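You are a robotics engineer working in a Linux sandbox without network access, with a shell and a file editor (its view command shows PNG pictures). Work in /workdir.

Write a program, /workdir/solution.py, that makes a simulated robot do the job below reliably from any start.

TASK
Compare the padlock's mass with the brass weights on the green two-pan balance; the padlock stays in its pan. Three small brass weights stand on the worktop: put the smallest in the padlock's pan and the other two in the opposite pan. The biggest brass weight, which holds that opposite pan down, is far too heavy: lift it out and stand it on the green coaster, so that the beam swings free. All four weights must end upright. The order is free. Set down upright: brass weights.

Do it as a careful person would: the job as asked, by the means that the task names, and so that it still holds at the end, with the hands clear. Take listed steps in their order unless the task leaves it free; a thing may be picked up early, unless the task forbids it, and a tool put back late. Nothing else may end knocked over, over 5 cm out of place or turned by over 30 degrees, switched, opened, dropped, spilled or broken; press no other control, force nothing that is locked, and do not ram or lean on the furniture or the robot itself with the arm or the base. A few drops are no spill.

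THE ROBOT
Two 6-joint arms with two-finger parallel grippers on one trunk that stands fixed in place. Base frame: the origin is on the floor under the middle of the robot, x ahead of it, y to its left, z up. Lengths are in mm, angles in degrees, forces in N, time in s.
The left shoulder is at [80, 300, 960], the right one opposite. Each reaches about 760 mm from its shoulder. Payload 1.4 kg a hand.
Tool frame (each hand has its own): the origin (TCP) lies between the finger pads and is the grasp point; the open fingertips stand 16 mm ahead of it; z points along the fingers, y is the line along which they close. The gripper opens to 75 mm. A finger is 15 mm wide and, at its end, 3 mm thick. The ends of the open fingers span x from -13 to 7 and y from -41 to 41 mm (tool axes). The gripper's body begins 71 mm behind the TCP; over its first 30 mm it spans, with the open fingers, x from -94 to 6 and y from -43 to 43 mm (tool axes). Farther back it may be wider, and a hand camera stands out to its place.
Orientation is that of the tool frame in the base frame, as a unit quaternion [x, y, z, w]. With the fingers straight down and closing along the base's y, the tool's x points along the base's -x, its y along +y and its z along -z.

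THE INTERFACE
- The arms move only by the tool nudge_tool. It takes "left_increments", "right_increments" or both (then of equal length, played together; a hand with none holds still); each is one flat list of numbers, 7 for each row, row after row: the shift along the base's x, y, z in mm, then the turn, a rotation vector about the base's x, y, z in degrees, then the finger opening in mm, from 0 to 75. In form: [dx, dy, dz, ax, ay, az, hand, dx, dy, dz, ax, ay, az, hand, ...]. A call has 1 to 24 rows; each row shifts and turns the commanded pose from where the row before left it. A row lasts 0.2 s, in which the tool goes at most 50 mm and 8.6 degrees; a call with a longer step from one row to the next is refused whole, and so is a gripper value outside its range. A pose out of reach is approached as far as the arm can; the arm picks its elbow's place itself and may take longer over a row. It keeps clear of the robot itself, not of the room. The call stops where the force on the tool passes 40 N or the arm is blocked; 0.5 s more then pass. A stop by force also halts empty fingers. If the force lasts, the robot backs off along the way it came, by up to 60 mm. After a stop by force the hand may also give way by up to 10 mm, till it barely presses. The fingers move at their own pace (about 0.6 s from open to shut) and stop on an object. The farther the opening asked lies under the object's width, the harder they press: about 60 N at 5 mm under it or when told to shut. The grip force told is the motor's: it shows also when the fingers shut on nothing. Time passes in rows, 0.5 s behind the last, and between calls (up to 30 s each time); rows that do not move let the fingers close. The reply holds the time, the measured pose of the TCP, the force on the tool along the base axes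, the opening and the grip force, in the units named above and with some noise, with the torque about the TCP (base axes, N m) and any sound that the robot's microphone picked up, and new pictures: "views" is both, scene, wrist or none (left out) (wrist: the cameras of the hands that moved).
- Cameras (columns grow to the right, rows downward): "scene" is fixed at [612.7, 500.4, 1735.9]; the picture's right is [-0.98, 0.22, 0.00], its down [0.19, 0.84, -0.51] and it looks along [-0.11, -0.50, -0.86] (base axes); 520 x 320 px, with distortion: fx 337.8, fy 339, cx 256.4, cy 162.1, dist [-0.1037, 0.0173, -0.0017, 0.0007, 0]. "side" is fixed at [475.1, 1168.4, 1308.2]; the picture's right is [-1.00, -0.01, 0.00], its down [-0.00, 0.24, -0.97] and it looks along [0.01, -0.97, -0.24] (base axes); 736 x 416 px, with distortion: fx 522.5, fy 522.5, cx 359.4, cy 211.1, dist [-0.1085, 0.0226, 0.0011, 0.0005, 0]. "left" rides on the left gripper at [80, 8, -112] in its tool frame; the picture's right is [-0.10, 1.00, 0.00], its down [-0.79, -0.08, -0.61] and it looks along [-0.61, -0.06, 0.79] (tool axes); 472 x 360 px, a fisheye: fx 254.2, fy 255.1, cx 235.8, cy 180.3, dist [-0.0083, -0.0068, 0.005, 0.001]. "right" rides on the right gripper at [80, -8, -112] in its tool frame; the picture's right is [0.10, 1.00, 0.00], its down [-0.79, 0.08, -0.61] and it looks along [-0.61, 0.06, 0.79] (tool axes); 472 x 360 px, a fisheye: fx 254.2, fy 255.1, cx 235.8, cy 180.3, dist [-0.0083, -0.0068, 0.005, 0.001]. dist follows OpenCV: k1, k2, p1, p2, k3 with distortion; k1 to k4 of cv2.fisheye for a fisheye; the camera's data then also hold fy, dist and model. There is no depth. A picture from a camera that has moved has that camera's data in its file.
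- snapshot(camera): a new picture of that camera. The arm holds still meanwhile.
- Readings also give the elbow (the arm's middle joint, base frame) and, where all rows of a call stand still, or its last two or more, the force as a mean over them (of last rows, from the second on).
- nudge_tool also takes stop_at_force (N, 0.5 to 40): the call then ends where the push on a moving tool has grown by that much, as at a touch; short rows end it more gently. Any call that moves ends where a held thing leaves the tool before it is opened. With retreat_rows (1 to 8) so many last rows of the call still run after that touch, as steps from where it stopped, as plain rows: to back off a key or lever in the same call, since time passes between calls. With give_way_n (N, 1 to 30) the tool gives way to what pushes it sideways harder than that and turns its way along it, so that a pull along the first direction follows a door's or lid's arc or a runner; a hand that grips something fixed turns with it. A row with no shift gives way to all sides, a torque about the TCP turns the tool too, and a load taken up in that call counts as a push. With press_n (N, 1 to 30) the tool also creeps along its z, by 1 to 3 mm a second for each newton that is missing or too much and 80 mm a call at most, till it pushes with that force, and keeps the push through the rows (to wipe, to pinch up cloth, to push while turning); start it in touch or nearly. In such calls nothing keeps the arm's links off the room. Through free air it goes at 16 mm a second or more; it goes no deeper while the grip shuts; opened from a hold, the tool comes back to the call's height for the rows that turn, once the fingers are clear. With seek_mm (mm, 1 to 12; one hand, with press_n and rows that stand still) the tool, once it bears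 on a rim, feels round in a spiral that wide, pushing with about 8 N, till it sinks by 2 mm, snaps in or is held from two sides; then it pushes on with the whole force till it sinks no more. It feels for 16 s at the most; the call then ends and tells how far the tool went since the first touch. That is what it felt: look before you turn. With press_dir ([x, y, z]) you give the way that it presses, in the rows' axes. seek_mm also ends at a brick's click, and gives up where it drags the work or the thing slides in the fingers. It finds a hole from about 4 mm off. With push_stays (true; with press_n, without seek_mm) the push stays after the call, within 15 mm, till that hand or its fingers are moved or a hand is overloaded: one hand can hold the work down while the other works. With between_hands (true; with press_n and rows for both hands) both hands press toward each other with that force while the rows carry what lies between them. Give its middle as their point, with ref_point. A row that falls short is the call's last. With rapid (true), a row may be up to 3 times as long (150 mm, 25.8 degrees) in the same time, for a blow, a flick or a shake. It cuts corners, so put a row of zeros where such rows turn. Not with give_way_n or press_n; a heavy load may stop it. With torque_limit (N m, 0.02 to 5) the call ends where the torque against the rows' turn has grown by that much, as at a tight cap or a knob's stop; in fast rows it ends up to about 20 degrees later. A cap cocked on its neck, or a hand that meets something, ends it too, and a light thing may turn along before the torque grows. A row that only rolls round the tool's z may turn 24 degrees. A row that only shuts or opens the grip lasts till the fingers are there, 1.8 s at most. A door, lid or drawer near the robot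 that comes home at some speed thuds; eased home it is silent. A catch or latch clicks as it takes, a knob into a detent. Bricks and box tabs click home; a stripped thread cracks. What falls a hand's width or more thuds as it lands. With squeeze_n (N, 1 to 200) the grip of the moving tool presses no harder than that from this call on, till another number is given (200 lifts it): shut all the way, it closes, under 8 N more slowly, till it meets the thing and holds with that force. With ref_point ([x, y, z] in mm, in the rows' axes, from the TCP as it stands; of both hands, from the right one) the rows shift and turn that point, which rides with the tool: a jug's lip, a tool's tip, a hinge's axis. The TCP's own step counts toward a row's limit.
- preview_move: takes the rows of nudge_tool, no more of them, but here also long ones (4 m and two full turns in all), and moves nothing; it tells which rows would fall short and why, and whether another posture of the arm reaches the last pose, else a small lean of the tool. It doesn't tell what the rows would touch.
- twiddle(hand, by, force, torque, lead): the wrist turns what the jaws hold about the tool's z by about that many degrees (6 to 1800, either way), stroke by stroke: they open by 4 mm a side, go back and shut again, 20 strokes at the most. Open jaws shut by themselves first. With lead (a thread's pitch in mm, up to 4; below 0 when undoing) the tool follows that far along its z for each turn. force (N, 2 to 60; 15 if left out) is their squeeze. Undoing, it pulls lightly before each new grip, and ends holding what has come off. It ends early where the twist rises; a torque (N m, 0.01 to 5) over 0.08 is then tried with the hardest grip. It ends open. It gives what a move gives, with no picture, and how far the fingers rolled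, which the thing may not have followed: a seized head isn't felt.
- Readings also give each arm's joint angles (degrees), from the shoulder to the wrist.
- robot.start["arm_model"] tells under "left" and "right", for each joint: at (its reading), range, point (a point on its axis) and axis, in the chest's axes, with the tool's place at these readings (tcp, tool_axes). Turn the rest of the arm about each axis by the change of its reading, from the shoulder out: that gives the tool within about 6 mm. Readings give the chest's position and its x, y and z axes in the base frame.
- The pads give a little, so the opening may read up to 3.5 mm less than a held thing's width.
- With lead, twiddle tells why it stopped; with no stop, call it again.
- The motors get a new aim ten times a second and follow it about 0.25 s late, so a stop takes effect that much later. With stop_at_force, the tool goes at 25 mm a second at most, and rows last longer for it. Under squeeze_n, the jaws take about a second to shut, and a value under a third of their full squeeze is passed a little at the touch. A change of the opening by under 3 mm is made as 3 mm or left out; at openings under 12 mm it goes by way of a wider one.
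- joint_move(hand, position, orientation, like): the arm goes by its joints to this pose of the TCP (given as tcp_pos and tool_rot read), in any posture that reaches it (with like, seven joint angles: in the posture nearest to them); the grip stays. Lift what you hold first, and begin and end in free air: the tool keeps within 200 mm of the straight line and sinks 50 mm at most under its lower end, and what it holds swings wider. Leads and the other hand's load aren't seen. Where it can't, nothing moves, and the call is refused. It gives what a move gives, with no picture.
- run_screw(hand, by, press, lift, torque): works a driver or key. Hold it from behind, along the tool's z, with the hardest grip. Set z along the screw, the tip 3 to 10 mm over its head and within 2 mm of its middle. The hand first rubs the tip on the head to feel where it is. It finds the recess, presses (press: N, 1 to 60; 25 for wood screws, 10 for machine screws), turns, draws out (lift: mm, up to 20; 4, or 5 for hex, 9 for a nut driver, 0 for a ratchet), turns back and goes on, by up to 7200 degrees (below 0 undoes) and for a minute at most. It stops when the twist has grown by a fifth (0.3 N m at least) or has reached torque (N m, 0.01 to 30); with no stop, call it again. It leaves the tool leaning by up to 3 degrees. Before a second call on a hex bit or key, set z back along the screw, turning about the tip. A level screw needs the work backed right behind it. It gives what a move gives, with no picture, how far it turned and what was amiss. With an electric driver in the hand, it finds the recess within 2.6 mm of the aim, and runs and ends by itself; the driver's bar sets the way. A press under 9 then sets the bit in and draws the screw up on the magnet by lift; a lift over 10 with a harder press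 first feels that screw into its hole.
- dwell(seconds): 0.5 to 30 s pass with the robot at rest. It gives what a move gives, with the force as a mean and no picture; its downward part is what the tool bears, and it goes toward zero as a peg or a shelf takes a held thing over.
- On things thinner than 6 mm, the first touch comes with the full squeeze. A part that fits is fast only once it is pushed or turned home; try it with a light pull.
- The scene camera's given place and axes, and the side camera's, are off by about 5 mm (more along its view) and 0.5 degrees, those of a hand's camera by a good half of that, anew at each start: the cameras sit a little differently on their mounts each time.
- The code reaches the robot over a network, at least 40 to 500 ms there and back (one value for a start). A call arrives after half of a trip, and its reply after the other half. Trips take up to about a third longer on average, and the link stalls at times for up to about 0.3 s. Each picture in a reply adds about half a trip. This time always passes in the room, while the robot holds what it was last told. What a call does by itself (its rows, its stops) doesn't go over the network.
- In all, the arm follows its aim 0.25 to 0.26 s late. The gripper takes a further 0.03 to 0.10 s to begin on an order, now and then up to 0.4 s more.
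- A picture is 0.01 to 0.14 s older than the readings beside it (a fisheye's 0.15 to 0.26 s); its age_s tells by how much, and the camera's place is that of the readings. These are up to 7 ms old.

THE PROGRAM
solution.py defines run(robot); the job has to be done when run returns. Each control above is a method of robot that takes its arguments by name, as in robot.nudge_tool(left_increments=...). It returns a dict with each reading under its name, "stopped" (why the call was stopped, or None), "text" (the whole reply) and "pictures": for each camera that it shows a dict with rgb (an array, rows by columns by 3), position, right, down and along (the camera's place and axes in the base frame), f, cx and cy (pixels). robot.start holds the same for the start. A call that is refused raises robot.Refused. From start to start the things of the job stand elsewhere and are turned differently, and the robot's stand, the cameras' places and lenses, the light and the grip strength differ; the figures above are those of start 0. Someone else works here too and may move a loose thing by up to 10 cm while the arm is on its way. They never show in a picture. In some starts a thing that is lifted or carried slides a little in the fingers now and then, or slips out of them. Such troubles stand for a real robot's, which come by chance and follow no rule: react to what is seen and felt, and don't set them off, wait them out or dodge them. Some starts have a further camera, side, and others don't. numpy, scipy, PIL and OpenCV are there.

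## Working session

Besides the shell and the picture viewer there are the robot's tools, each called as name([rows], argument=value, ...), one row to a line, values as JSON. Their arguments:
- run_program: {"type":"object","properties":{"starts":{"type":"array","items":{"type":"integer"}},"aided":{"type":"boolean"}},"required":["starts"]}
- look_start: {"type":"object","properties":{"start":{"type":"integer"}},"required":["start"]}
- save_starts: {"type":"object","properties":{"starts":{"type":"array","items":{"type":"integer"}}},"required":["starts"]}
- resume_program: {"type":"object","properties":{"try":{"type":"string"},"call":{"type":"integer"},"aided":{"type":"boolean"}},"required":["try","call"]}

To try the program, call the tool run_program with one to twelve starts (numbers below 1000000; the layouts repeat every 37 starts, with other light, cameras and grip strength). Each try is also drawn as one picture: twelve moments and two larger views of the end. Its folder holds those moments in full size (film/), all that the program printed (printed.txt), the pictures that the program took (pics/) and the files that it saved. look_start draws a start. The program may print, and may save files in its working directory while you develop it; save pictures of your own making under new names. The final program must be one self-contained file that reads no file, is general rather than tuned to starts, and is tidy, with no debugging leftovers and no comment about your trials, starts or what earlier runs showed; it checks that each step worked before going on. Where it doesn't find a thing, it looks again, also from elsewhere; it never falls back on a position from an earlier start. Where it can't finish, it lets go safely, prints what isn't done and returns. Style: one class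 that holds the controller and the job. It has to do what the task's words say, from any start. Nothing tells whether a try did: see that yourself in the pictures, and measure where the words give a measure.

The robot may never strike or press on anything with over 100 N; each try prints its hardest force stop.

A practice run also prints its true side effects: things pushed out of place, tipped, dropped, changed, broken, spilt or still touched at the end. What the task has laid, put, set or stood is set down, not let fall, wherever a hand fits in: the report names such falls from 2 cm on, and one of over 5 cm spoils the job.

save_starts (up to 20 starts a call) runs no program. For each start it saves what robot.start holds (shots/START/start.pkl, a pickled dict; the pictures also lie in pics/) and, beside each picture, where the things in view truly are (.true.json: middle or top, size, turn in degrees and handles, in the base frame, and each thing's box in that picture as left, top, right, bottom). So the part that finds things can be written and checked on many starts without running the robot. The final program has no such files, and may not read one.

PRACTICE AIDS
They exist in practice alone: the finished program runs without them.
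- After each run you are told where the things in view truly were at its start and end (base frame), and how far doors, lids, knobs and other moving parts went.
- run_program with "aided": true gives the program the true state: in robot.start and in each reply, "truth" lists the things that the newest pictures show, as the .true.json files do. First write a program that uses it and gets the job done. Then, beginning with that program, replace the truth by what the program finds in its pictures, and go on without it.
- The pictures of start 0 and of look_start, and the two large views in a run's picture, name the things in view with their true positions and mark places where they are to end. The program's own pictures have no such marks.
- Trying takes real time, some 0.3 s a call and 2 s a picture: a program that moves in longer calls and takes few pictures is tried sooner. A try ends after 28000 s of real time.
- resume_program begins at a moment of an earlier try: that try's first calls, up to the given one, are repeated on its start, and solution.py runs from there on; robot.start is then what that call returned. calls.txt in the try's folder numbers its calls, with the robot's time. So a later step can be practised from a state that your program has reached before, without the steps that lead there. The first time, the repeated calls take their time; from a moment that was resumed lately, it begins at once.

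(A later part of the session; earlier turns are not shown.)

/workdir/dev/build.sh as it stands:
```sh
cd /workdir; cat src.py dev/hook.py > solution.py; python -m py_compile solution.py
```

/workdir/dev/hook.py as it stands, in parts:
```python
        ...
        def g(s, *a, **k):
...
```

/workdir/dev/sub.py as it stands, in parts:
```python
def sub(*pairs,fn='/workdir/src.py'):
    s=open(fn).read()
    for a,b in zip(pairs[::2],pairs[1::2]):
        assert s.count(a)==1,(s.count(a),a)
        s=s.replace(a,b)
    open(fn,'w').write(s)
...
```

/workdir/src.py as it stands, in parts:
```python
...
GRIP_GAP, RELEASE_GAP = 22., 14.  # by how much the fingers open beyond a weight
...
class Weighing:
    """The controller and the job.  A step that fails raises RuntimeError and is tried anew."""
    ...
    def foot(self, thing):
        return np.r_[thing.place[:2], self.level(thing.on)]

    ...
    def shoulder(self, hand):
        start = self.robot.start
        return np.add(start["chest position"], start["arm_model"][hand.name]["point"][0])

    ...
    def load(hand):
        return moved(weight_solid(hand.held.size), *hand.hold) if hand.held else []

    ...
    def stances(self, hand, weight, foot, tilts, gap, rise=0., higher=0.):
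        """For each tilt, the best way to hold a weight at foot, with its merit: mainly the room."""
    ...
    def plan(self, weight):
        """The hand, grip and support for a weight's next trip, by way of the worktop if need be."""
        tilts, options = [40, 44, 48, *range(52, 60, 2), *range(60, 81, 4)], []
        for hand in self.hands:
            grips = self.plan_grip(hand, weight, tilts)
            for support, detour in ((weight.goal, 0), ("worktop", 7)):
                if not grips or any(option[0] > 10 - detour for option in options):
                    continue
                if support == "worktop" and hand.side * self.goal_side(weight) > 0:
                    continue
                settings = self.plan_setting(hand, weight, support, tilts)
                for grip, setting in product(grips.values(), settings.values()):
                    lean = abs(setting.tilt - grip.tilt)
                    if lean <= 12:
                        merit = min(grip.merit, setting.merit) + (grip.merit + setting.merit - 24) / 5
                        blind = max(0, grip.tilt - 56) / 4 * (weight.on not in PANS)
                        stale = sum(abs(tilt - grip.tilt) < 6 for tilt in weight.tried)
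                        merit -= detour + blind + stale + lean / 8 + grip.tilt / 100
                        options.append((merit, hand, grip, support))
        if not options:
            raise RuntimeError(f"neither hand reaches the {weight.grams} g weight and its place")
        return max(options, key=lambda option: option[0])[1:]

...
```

```bash
cd /workdir && sed -n 930,1310p src.py
```

```text
                    lean = abs(setting.tilt - grip.tilt)
                    if lean <= 12:
                        merit = min(grip.merit, setting.merit) + (grip.merit + setting.merit - 24) / 5
                        blind = max(0, grip.tilt - 56) / 4 * (weight.on not in PANS)
                        stale = sum(abs(tilt - grip.tilt) < 6 for tilt in weight.tried)
                        merit -= detour + blind + stale + lean / 8 + grip.tilt / 100
                        options.append((merit, hand, grip, support))
        if not options:
            raise RuntimeError(f"neither hand reaches the {weight.grams} g weight and its place")
        return max(options, key=lambda option: option[0])[1:]

    def plan_righting(self, weight):
        """The hand and grip that can turn a fallen weight farthest toward upright."""
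        options = []
        for hand in self.hands:
            for grip in self.plan_grip(hand, weight, range(*TILT_RANGE, 4)).values():
                upright = grip.tilt + weight.lean * np.sign(heading(grip.azimuth) @ heading(weight.bearing))
                lean = abs((upright - self.nearest_tilt(upright) + 180) % 360 - 180)
                blind = max(0, grip.tilt - 56) / 4
                stale = sum(abs(tilt - grip.tilt) < 6 for tilt in weight.tried)
                merit = grip.merit - blind - stale - np.clip(lean, 24, 44) / 2 - max(0, lean - 100) / 4
                options.append((merit, hand, grip, "worktop"))
        if not options:
            raise RuntimeError(f"neither hand can pick up the fallen {weight.grams} g weight")
        return max(options, key=lambda option: option[0])[1:]

    @staticmethod
    def nearest_tilt(tilt):
        return np.clip((tilt + 130) % 360 - 130, *TILT_RANGE)

    def goal_side(self, weight):
        return PANS.get(weight.goal) or np.sign(self.coaster[1])

    def rise(self, weight):
        """How far a weight has to go straight up; a pan follows it to its upper stop."""
        follows = PAN_LEVEL + PAN_TRAVEL - self.level(weight.on) if weight.on in PANS else 0
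        return 6 + follows

    def in_lane(self, hand, tcp, lane):
        """The nearest point within a lane on the level line from tcp toward the shoulder."""
        ahead = (tcp - self.shoulder(hand)) * [1, 1, 0]
        return tcp - ahead * (tcp[0] - np.clip(tcp[0], *lane)) / ahead[0]

    @staticmethod
    def ramp(stance, height, place=None):
        """The offset at height up a stance's ramp; a load to or from place stays over the worktop."""
        room = np.inf if place is None else max(0, place[0] - FRONT_EDGE - 42)
        return height * (UP - min(stance.slope, room / RAMP[0]) * heading(stance.azimuth))

    def travel(self, hand, tcp, axes):
        """Go to a pose, drawing back from the balance on the way where that is needed."""
        start, end = self.pose(hand), (tcp, axes)
        height, detours = max(start[0][2], tcp[2]), [(0, [])]
        for cost, lane in [(0, LOAD_LANE), (6, FREE_LANE)] if hand.held else [(0, FREE_LANE)]:
            a, b = [(np.r_[self.in_lane(hand, point, lane)[:2], height], frame) for point, frame in (start, end)]
            detours += [(cost + 2, [a]), (cost + 2, [b]), (cost + 4, [a, b])]
        envelope = self.envelope(hand, max(hand.opening, self.reading[hand.name + "_width"]), self.load(hand))
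        obstacles, best = self.obstacles(), None
        for cost, stops in detours:
            route = [start, *stops, end]
            poses = [(a + share * (b - a), turn(share * turn_vector(b_axes @ a_axes.T)) @ a_axes)
                     for (a, a_axes), (b, b_axes) in zip(route, route[1:]) for share in np.linspace(.1, 1, 10)]
            room = min(self.clearance(envelope, obstacles, poses), 25) - cost
            if (best is None or room > best[0]) and all(self.reaches(hand, *pose) for pose in poses[4:-1:5]):
                best = room, route
        if best is None:
            raise RuntimeError(f"the {hand.name} hand has no way to its next pose")
        for pose in best[1][1:]:
            self.move(hand, *pose, speed=20 if hand.held else 30)
        if not hand.held:
            hand.command = self.aim(hand, self.angles(hand), hand.lag, 0)[0]

    # ------------------------------------------------------------------ the job

    def park(self, hand):
        if not hand.parked:
            self.travel(hand, np.array([370., 350 * hand.side, 1050]), tool_axes(35, 8 * hand.side))
            hand.parked = True

    def take_turn(self, hand):
        for other in self.hands:
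            if other is not hand:
                self.park(other)

    def missing(self, weights):
        """What is still to be found in order to move these weights safely."""
        names = [name for name in ("balance", "coaster", "padlock") if getattr(self, name) is None]
        return names + [f"{weight.grams} g weight" for weight in self.weights
                        if weight.on is None and (weight in weights or weight.aloft and weight.place is None)]

    def look_from(self, hand, lookout):
        """Take a registered picture from a lookout, or from as near to it as the arm reaches."""
        x, y, z, tilt, azimuth = lookout
        tcp, axes = np.array([x, y * hand.side, z], float), tool_axes(tilt, azimuth * hand.side)
        lower = (tcp - step * np.array([1, 0, 1]) for step in range(0, 50, 8))
        self.travel(hand, next((point for point in lower if self.reaches(hand, point, axes)), tcp), axes)
        hand.registered = False
        return self.look(hand, swinging=tilt > 40)

    def survey(self, weights):
        """Look over the worktop with both hands, and from further places while something is missing."""
        for lookouts in LOOKOUTS:
            for hand in self.hands:
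                self.take_turn(hand)
                views = [self.look_from(hand, lookout) for lookout in lookouts]
                for view in views:
                    if view.registered:
                        hand.surveyed = True
                        self.scan_worktop(view)
                if views[0].registered:
                    self.scan_pan(views[0], hand.name + " pan")
                first = lookouts is LOOKOUTS[0] and hand is self.hands[0]
                if not self.missing(self.weights if first else weights) and all(h.surveyed for h in self.hands):
                    return
            if not any(hand.registered for hand in self.hands):
                self.balance = self.padlock = None
        for weight in weights:
            weight.turns += 3
        raise RuntimeError("not found: " + ", ".join(self.missing(weights) or ["the balance from both hands"]))

    def scan_pan(self, view, name):
        """Seek in a pan what may be there: at first, the big weight if it is down, else the padlock."""
        if self.padlock is None and self.level(name) > PAN_LEVEL:
            self.find_padlock(view, name)
        for weight in self.weights:
            if weight.place is None:
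                near = self.level(name) < PAN_LEVEL
            else:
                near = np.linalg.norm(weight.place - self.pan(name)[:2]) < 2 * PAN_RADIUS
            if weight.on is None and weight.aloft and near:
                self.find_in_pan(view, weight, name)

    def examine(self, weight):
        """Tell from two close views how a weight that fell has come to rest."""
        foot = self.foot(weight)
        hand = min(self.hands, key=lambda h: np.linalg.norm(foot - self.shoulder(h)))
        self.take_turn(hand)
        self.set_fingers(hand, 75)
        sights = []
        for aside, height in ((-28, 80), (28, 110)):
            axes = tool_axes(40, self.radial(hand, foot) + aside)
            self.travel(hand, self.in_lane(hand, foot + height * UP, FREE_LANE), axes)
            sights += self.patch_near(self.look(hand), foot + weight.size / 2 * UP, weight.size)
        likeness, state = self.fit_rest(sights, weight, weight.on) if sights else (0, None)
        if likeness < .65:
            weight.on = None
            raise RuntimeError(f"it isn't clear how the {weight.grams} g weight has landed")
        vars(weight).update(state, fell=False)

    def sight(self, hand, weight, high):
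        """Look at the weight to be picked up; if it is gone from its place, see where it went."""
        view, noted = self.look(hand) if high else self.glance(hand), weight.place
        unsure = high and weight.on not in PANS and (weight.lean or not view.registered)
        if unsure:
            shifts = grid(range(-14, 15), range(-14, 15), [0])
            weight.place = noted + self.search(view, [self.solid(weight)], view.brass, shifts)[0][:2]
        elif high and weight.on not in PANS:
            self.scan_worktop(view)
        shifted = weight.on and np.linalg.norm(weight.place - noted) >= 20
        if weight.on and not shifted and self.track(view, weight, 15 if unsure else 8) is not False:
            return
        if not (self.find_in_pan(view, weight, weight.on) if weight.on in PANS else shifted):
            weight.on = None
        raise RuntimeError(f"the {weight.grams} g weight is not where it was")

    def approach(self, hand, weight, stance):
        """Bring the open fingers round a weight, looking at it on the way."""
        self.take_turn(hand)
        self.set_fingers(hand, weight.size + GRIP_GAP)
        self.travel(hand, *self.grip_pose(weight, self.foot(weight), stance, RAMP[0]))
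        self.sight(hand, weight, high=True)
        stance = self.plan_grip(hand, weight, [stance.tilt]).get(stance.tilt, stance)
        hand.way_out = stance
        for height in RAMP[1:-1]:
            self.move(hand, *self.grip_pose(weight, self.foot(weight), stance, height), speed=15)
            self.sight(hand, weight, high=False)
        self.move(hand, *self.grip_pose(weight, self.foot(weight), stance, 2), speed=8)
        spare, tolerances = 0., [1, 1, 1.5, 2.5]
        while tolerances:
            tolerance = tolerances.pop(0)
            self.sight(hand, weight, high=False)
            target = self.grip_pose(weight, self.foot(weight), stance)[0] + spare * UP
            error = (self.pose(hand)[0] - target) @ turn(np.radians(stance.azimuth) * UP)
            if np.linalg.norm(error / [2.5, 2, 1.6]) < tolerance * weight.size ** .5 / 4:
                return
            if tolerances and not self.trim(hand, target, 1.2):  # the fingertips are down on the support
                spare = np.clip(spare + (self.pose(hand)[0] - target)[2], 0, 4)
                tolerances = tolerances[1:] or tolerances
        raise RuntimeError(f"the fingers don't get round the {weight.grams} g weight")

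    def lift(self, hand, weight):
        """Grip the weight between the open fingers and take it up and clear of the balance."""
        foot, rise, in_pan = self.foot(weight), self.rise(weight), weight.on in PANS
        self.set_fingers(hand, 0)
        most = 1.3 * weight.size if weight.lean else weight.size + 1.5
        if not weight.size - 4.2 < self.reading[hand.name + "_width"] < most:
            weight.on = None
            self.set_fingers(hand, weight.size + GRIP_GAP)
            raise RuntimeError(f"the fingers didn't close on the {weight.grams} g weight")
        tcp, axes = self.pose(hand)
        azimuth = hand.way_out.azimuth
        weight.bearing = azimuth + 180 * (heading(azimuth) @ heading(weight.bearing) < 0)
        base, weight_axes = self.frame(weight)
        hand.hold = (base - tcp) @ axes * [1, 0, 1], axes.T @ weight_axes
        hand.held, weight.on, weight.aloft = weight, "hand", True
        raised = tcp + (rise + 4) * UP
        route = [raised, raised + self.ramp(hand.way_out, RAMP[1], foot)]
        route += [self.in_lane(hand, route[1], LOAD_LANE)] * in_pan
        self.move(hand, raised, axes, speed=5)
        self.glide(hand, [(point, axes) for point in route], speed=18 if in_pan else 12)
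        hand.way_out = None

    def withdraw(self, hand, height):
        """Back out along the ramp on which the hand came in, if it is still on it."""
        if hand.way_out:
            tcp, axes = self.pose(hand)
            stance, hand.way_out = hand.way_out, None
            self.move(hand, tcp + self.ramp(stance, height, tcp if hand.held else None), axes, speed=12)

    def setting_pose(self, hand, stance, height):
        """The pose that brings the held weight's lowest point to its spot, or height up the ramp."""
        axes, (foot, _) = tool_axes(stance.tilt, stance.azimuth), hand.hold
        lowest = (np.vstack(self.load(hand)) @ axes[2]).min()
        tcp = np.r_[stance.place - (axes @ foot)[:2], self.level(stance.on) - lowest]
        return tcp + self.ramp(stance, height, stance.place), axes

    def choose_setting(self, hand, support):
        """The stance that sets the held weight down most safely and nearly upright."""
        up = hand.hold[1][:, 2]
        upright = self.nearest_tilt(np.degrees(np.arctan2(-up[0], -up[2])))
        tilts = np.unique(np.clip(upright + np.array([0, 4, -4, 8, -8, 12, 16, 20]), *TILT_RANGE))
        settings = self.plan_setting(hand, hand.held, support, tilts)
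        if not settings:
            raise RuntimeError(f"the {hand.name} hand can't set the weight on the {support}")
        return max(settings.values(), key=lambda s: s.merit - abs(s.tilt - upright) / 6)

    def put(self, hand, support):
        weight = hand.held
        self.measure_hold(self.look(hand, True) if self.pose(hand)[0][2] > PAN_LEVEL else self.glance(hand))
        stance = self.choose_setting(hand, support)
        for _ in range(4):
            self.travel(hand, *self.setting_pose(hand, stance, RAMP[0]))
            view, noted = self.look(hand, swinging=support in PANS), stance.place
            self.measure_hold(view)
            if view.registered:
                self.scan_worktop(view)
            stance = self.choose_setting(hand, support)
            if np.linalg.norm(stance.place - noted) < 20 and (view.registered or support not in PANS):
                break
        else:
            raise RuntimeError(f"no clear sight of the {support}")
        hand.way_out = stance
        self.move(hand, *self.setting_pose(hand, stance, RAMP[1]), speed=15)
        self.measure_hold(self.look(hand) if support in PANS else self.glance(hand))
        target, axes = self.setting_pose(hand, stance, 0)
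        self.move(hand, target + 11 * UP, axes, speed=10)
        if support in PANS:
            self.trim(hand, target + 10 * UP, 2.5)
        self.lower(hand, target, axes, support)
        tcp, axes = self.pose(hand)
        weight.on, weight.place = support, (tcp + axes @ hand.hold[0])[:2]
        hand.held, hand.burden = None, 0.
        self.set_fingers(hand, max(weight.size, self.reading[hand.name + "_width"]) + RELEASE_GAP)
        self.move(hand, self.pose(hand)[0] + 10 * UP, axes, speed=6)
        if weight.lean:  # it is left to settle, and is then examined
            weight.fell = True
            return self.withdraw(hand, RAMP[0])
        for height in (RAMP[1], 16, 16):
            hand.way_out = stance
            self.withdraw(hand, height)
            if self.track(self.look(hand, True) if support in PANS else self.glance(hand), weight):
                return
        weight.on = None
        raise RuntimeError(f"the {weight.grams} g weight doesn't stand where it was put")

    def lower(self, hand, target, axes, support):
        """Ease the held weight down until a firm support stops it, or a raised pan gives a little."""
        yields = support in PANS and self.level(support) > PAN_LEVEL - PAN_TRAVEL + 5
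        self.glide(hand, [(target + UP, axes)], speed=4)
        if not yields:
            self.glide(hand, [], speed=4, bearing=False)
        behind = 0.
        for _ in range(10):
            height = self.pose(hand)[0][2]
            if behind > 5 or height < target[2] - (2 if yields else 12):
                return
            self.send(hand, [np.r_[-1.5 * UP, 0, 0, 0]] * 2 + [np.zeros(6)])
            behind = max(0, behind + 3 - 1.3 * (height - self.pose(hand)[0][2]))

    def recover(self):
        """Bring the hands clear after a failed step, standing a held weight on the worktop first."""
        for hand in self.hands:
            self.attempt(self.withdraw, hand, 70)
            if hand.held:
                self.attempt(self.put, hand, "worktop")
                self.attempt(self.withdraw, hand, 70)
            if hand.held:
                self.let_go(hand)

    def let_go(self, hand):
        """The last resort for a weight still held: lower it onto the front of the worktop and open."""
        tcp, axes = self.pose(hand)
        lowest = (np.vstack(self.load(hand)) @ axes[2]).min()
        target = np.r_[self.in_lane(hand, tcp, FREE_LANE)[:2], WORKTOP - lowest]
        self.travel(hand, target + 11 * UP, axes)
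        self.lower(hand, target, axes, "worktop")
        hand.held.on, hand.held, hand.burden = None, None, 0.
        self.set_fingers(hand, 75)
        self.move(hand, target + RAMP[0] * UP, axes)

    def prepare(self):
        for hand in self.hands:
            tcp, _ = self.pose(hand)
            self.move(hand, np.r_[tcp[:2], WORKTOP + 75], tool_axes(15, 0))
        for name in ("scene", "side"):
            if self.balance is None and name in self.robot.start["pictures"]:
                self.find_balance(self.new_view(self.robot.start["pictures"][name]))

    def undone(self):
        return [weight for weight in self.weights
                if weight.on is None or weight.on != weight.goal or weight.lean or weight.fell]

    def carry(self, weight):
        """Take a weight to its place, or as far toward it as one hand can."""
        self.recover()
        if self.missing([weight]):
            self.survey([weight])
        opposite, = set(PANS) - {self.padlock.on}
        for each in self.weights:
            each.goal = {500: "coaster", 20: self.padlock.on}.get(each.grams, opposite)
        if weight.fell:
            self.examine(weight)
        if weight.on != weight.goal or weight.lean:
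            hand, grip, support = self.plan_righting(weight) if weight.lean else self.plan(weight)
            weight.tried.append(grip.tilt)
            self.approach(hand, weight, grip)
            weight.tried.pop()
            self.lift(hand, weight)
            self.put(hand, support)

    def attempt(self, step, *arguments):
        try:
            step(*arguments)
        except (RuntimeError, self.robot.Refused) as trouble:
            print(f"Trouble: {trouble}.")
            return False
        return True

    def inspect(self):
        """Look over the finished work: a level beam vouches for the pans, else each weight must be seen."""
        unseen = list(self.weights)
        for hand in self.hands:
            self.take_turn(hand)
            for lookout in LOOKOUTS[0]:
                view = self.look_from(hand, lookout)
                if view.registered:
                    level = abs(self.balance[3]) < PAN_TRAVEL / 2
                    self.scan_worktop(view)
                    unseen = [weight for weight in unseen if weight.on
                              and not (level and weight.on in PANS or self.track(view, weight))]
                if not unseen:
                    return
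        for weight in unseen:
            weight.on = None

    def run(self):
        self.attempt(self.prepare)
        while any(weight.turns < 12 for weight in self.undone()):
            weight = min(self.undone(), key=lambda w: w.turns // 4)
            weight.turns += 1
            if self.attempt(self.carry, weight) and not self.undone():
                self.attempt(self.inspect)
        self.attempt(self.recover)
        for hand in self.hands:
            self.attempt(self.park, hand)
        for weight in self.undone():
            print(f"Not done: the {weight.grams} g weight is not seen standing in its place.")


def run(robot):
    Weighing(robot).run()
```

```bash
cd /workdir && cat dev/off10.py && cat dev/sub.py && cat dev/hook.py && cat dev/rt.sh
```

```text
import sys,pickle,time,numpy as np
sys.path.insert(0,'.');from src import *
r=Record(start=pickle.load(open(f'shots/24/start.pkl','rb')));j=Weighing(r)
j.balance=np.r_[680,0,0,-16.];j.coaster=np.array([544,248.])
w=j.weights[3];w.on='worktop';w.goal='right pan';h=j.hands[1]
tilts=[40,44,48,52,54,56,58,60,62,64,68]
for p in [(661,-170),(720,-200),(735,-200),(745,-200),(755,-189),(765,-200),(775,-200)]:
    w.place=np.array(p,float);t0=time.time()
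    G=j.plan_grip(h,w,tilts)
    print(p,round(np.hypot(p[0]-60,p[1]+300)),[f"t{t} a{g.azimuth:.0f} s{g.slope} h{g.higher} m{g.merit:.0f}" for t,g in sorted(G.items()) if g.merit>-7],f'{time.time()-t0:.0f}s')
for tilt in (52,56,60,64):
    print(tilt,max(d for d in range(600,800,2) if j.reaches(h,np.array([60+d,-300,920.]),tool_axes(tilt,0))))
def sub(*pairs,fn='/workdir/src.py'):
    s=open(fn).read()
    for a,b in zip(pairs[::2],pairs[1::2]):
        assert s.count(a)==1,(s.count(a),a)
        s=s.replace(a,b)
    open(fn,'w').write(s)
def method(name,text,fn='/workdir/src.py'):
    import re
    s=open(fn).read()
    m=re.search(r'(    @staticmethod\n)?    def '+name+r'\(.*?\n(?=\n    (def|@static|# ---)|\n\ndef )',s,re.S)
    open(fn,'w').write(s[:m.start()]+text.strip('\n')+'\n'+s[m.end():])


# ---- dev hook
import pickle, copy, sys, time, traceback
def run(robot):
    np.set_printoptions(precision=1, suppress=True, linewidth=200)
    out = open('log.txt', 'w'); looks = []; sends = []; depth = [0]; goods = []
    def log(*a): out.write(' ' * depth[0] + ' '.join(str(x) for x in a).replace('  ', ' ').replace('[ ', '[') + '\n'); out.flush()
    def tr(s):
        T = {}
        for q in s.reading.get('truth', []) or []:
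            if 'size' in q and 'weight' in q['name']: T[q['name'].split()[0]] = (*q['centre'][:2], q['foot_top_z'][0], q['tilt'])
        return ' '.join(f"{k}:{','.join(str(int(x)) for x in v)}" for k, v in T.items())
    def wrap(name, after=None, before=None):
        f = getattr(Weighing, name)
        def g(s, *a, **k):
            if before: log(name, before(s, *a, **k)); depth[0] += 1
            n = len(goods)
            try: r = f(s, *a, **k)
            except Exception as e:
                if before: log('!!', name, repr(e))
                raise
            finally:
                if before: depth[0] -= 1
            if after: log(name, after(s, r, goods[n:], *a, **k))
            return r
        setattr(Weighing, name, g)
    f0 = Weighing.fit
    def fit(s, *a, **k):
        r = f0(s, *a, **k); goods.append(round(float(r.good), 2)); return r
    Weighing.fit = fit
    s0 = Weighing.send; N = [0]
    def send(s, hand, steps, **o):
        N[0] += 1
        try: s0(s, hand, steps, **o)
        finally:
            r = s.reading; sends.append((N[0], hand.name, np.array(steps), {k: v for k, v in r.items() if k not in ('pictures', 'truth')}, hand.held and hand.held.grams, hand.burden, hand.lag.copy(), sys._getframe(1).f_code.co_name))
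            if o.get('views'): looks.append((N[0], hand.name, r, copy.deepcopy({k: v for k, v in vars(s).items() if k not in ('robot', 'reading')})))
            else: log(f"#{N[0]} {r['t']:.0f}s", sys._getframe(1).f_code.co_name, hand.name[0], len(steps), s.pose(hand)[0], 'w', r[hand.name + '_width'], 'f', np.array(r[hand.name + '_force']).round(), r['stopped'] or '', r['text'].partition('sound')[2][:60])
    Weighing.send = send
    st = lambda x: x and f"t{x.tilt:.0f} az{x.azimuth:.0f} sl{x.slope} m{x.merit:.1f}"
    W = lambda s: ' '.join(f"{w.grams}:{w.on}{w.place if w.on else ''}" for w in s.weights)
    wrap('glance', lambda s, r, g, h: f"#{N[0]} {h.name[0]} T {tr(s)}")
    wrap('look', lambda s, r, g, h, *a, **k: f"#{N[0]} {h.name[0]} {r.registered} {max(g or [0])}/{len(g)} sh{h.shift} sk{np.degrees(turn_vector(h.skew))} sw{s.balance[3] if s.balance is not None else 0:.1f}")
    wrap('scan_worktop', lambda s, r, g, v: f"{g} {W(s)} c{s.coaster}")
    wrap('track', lambda s, r, g, v, w, *a: f"{r} {g} {w.grams} {w.place} shz{v.hand.shift[2]:.1f}")
    wrap('find_in_pan', lambda s, r, g, v, w, n: f"{r} {g} {w.grams} {w.place}")
    wrap('measure_hold', lambda s, r, g, v: f"{g} {v.hand.hold[0]} up{np.degrees(np.arctan2(-v.hand.hold[1][0,2],-v.hand.hold[1][2,2])):.1f}")
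    wrap('plan', lambda s, r, g, w: f"{w.grams} {r[0].name} {st(r[1])} {r[2]} bal{s.balance}")
    wrap('choose_setting', lambda s, r, g, *a: f"{st(r)} {r.place}")
    wrap('approach', None, lambda s, h, w, x: f"{h.name} {w.grams}")
    wrap('lift', None, lambda s, h, w: f"{h.name} {w.grams}")
    wrap('inspect', None, lambda s: '')
    wrap('examine', lambda s, r, g, w: f"{g[-12:]} {w.place} lean{w.lean} b{w.bearing}", lambda s, w: w.grams)
    wrap('plan_righting', lambda s, r, g, w: f"{w.grams} {r[0].name} {st(r[1])}")
    e0 = Weighing.eases_off
    def eo(s, h):
        d = h.command - s.read_pose(h)[0]; r = e0(s, h)
        if r: log('EASED', d)
        return r
    Weighing.eases_off = eo
    wrap('put', None, lambda s, h, x: f"{h.name} {x}")
    wrap('lower', None, lambda s, h, t, *a: f"{t}")
    wrap('survey', None, lambda s, w: w[0].grams)
    wrap('trim', None, lambda s, h, t, *a: f"{t}")
    wrap('move', None, lambda s, h, t, *a, **k: f"{t}")
    try: globals().get('experiment', Weighing.run)(Weighing(robot))
    except Exception: log(traceback.format_exc()); raise
    finally: pickle.dump((robot.start, looks), open('log.pkl', 'wb')); pickle.dump((robot.start['arm_model'], robot.start['chest position'], sends), open('sends.pkl', 'wb'))
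# rt.sh RUN : step summary with the truth
awk '/glance #/{g=$0} /^ *examine \[|^ *plan|^ *!! (approach|lift|put|examine|survey)|EASED|^ *lower|^lift/{t=g; sub(/.*glance /,"",t); sub(/ [lr] T /," ",t); sub(/ 500:.*/,"",t); s=$0; sub(/ bal\[.*/,"",s); print NR, s, " |", t}' /workdir/runs/$1/log.txt | sed 's/RuntimeError//; s/  */ /g' | cut -c1-215
```

```bash
cd /workdir && cat > dev/off11.py <<'E'
import sys,pickle,time,numpy as np
sys.path.insert(0,'.');from src import *
r=Record(start=pickle.load(open(f'shots/24/start.pkl','rb')));j=Weighing(r)
j.balance=np.r_[680,0,0,-16.];j.coaster=np.array([544,248.])
h=j.hands[1]
tilts=[52,54,56,58,60,62,64,66,68,72]
for w in j.weights[1:]:
  for o in j.weights: o.on=None
  w.on='worktop';w.goal='right pan'
  for p in [(745,-200),(755,-189),(765,-200),(775,-250)]:
    w.place=np.array(p,float);t0=time.time()
    for hi in (0,.2,.4,.6):
        G=j.stances(h,w,j.foot(w),tilts,GRIP_GAP,6,hi)
        if G: print(w.grams,p,round(np.hypot(p[0]-60,p[1]+300)),hi,[f"t{t} a{g.azimuth:.0f} m{g.merit:.0f}" for t,g in sorted(G.items())])
print(j.shoulder(h))
E
python dev/off11.py; sh dev/rt.sh 035_start246 | head -30
```

```text
20 (745, -200) 692 0 ['t58 a8 m-4', 't60 a8 m-10']
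20 (745, -200) 692 0.2 ['t58 a20 m-3', 't60 a8 m-8']
20 (745, -200) 692 0.4 ['t58 a20 m-1', 't60 a8 m-5']
20 (745, -200) 692 0.6 ['t58 a20 m1', 't60 a20 m-4', 't62 a8 m-9']
20 (755, -189) 704 0 ['t60 a9 m-10']
20 (755, -189) 704 0.6 ['t62 a21 m-9']
20 (765, -200) 712 0.6 ['t62 a8 m-9']
100 (745, -200) 692 0 ['t58 a20 m-2', 't60 a8 m-6']
100 (745, -200) 692 0.2 ['t58 a8 m-4', 't60 a20 m-3', 't62 a8 m-8']
100 (745, -200) 692 0.4 ['t58 a8 m-6', 't60 a20 m1', 't62 a20 m-4', 't64 a8 m-9']
100 (745, -200) 692 0.6 ['t60 a20 m3', 't62 a20 m0', 't64 a20 m-5', 't66 a8 m-10']
100 (755, -189) 704 0.2 ['t62 a21 m-8']
100 (755, -189) 704 0.4 ['t62 a21 m-4', 't64 a21 m-9']
100 (755, -189) 704 0.6 ['t64 a21 m-5']
100 (765, -200) 712 0.4 ['t64 a8 m-9']
100 (765, -200) 712 0.6 ['t64 a8 m-5', 't66 a8 m-10']
100 (775, -250) 717 0.4 ['t64 a4 m-9']
100 (775, -250) 717 0.6 ['t66 a4 m-10']
50 (745, -200) 692 0 ['t58 a8 m-3', 't60 a8 m-8']
50 (745, -200) 692 0.2 ['t58 a20 m-0', 't60 a8 m-5']
50 (745, -200) 692 0.4 ['t58 a8 m-5', 't60 a20 m-2', 't62 a8 m-7']
50 (745, -200) 692 0.6 ['t58 a8 m-7', 't60 a20 m1', 't62 a20 m-5', 't64 a8 m-9']
50 (755, -189) 704 0.4 ['t62 a21 m-8']
50 (755, -189) 704 0.6 ['t62 a21 m-5', 't64 a21 m-10']
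50 (765, -200) 712 0.6 ['t64 a8 m-9']
50 (775, -250) 717 0.6 ['t64 a4 m-9']
[  60.  -300.2  919.1]
31 plan 500 right t76 az5 sl0.5 m9.5 coaster | #12 20:534,121,900,0 100:527,-108,900,0 50:661,-170,900,0
55 lift right 500 | #23 20:534,121,900,0 100:527,-108,900,0 50:661,-170,900,0
60 !! lift ('the 500 g weight slipped out') | #23 20:534,121,900,0 100:527,-108,900,0 50:661,-170,900,0
90 plan 500 right t76 az5 sl0.5 m7.8 coaster | #37 20:534,121,900,0 100:527,-108,900,0 50:661,-170,900,0
110 lift right 500 | #46 20:534,121,900,0 100:527,-108,900,0 50:661,-170,900,0
133 lower [544.4 245.4 927.3] | #55 20:534,121,900,0 100:527,-108,900,0 50:661,-170,900,0
146 plan 20 left t52 az-21 sl0.5 m11.8 left pan | #65 20:534,121,900,0 100:527,-108,900,0 50:661,-170,900,0
184 lift left 20 | #86 20:534,121,900,0 100:527,-108,900,0 50:661,-170,900,0
211 lower [651.4 105.3 996.9] | #95 20:635,114,1010,0 100:527,-108,900,0 50:661,-170,900,0
229 plan 100 right t56 az22 sl0.5 m11.8 right pan | #108 20:658,108,980,0 100:527,-108,900,0 50:661,-170,900,0
252 lift right 100 | #118 20:658,108,980,0 100:527,-108,900,0 50:661,-170,900,0
278 lower [686.5 -127.6 1032.4] | #127 20:658,108,980,0 100:669,-126,1049,7 50:661,-170,900,0
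291 plan 50 right t54 az60 sl1.2 m0.6 right pan | #136 20:658,108,980,0 100:695,-121,1012,0 50:661,-170,900,0
305 !! approach ('the 50 g weight is not where it was') | #142 20:658,108,980,0 100:695,-121,1012,0 50:755,-189,900,0
```

```bash
cd /workdir && python - <<'E'
import sys; sys.path.insert(0,'dev')
from sub import *
sub("[40, 44, 48, *range(52, 60, 2), *range(60, 81, 4)]","[40, 44, 48, *range(52, 64, 2), *range(64, 81, 4)]")
E
sh dev/build.sh; cp src.py dev/src_v8.py
```

```text
(no output)
```

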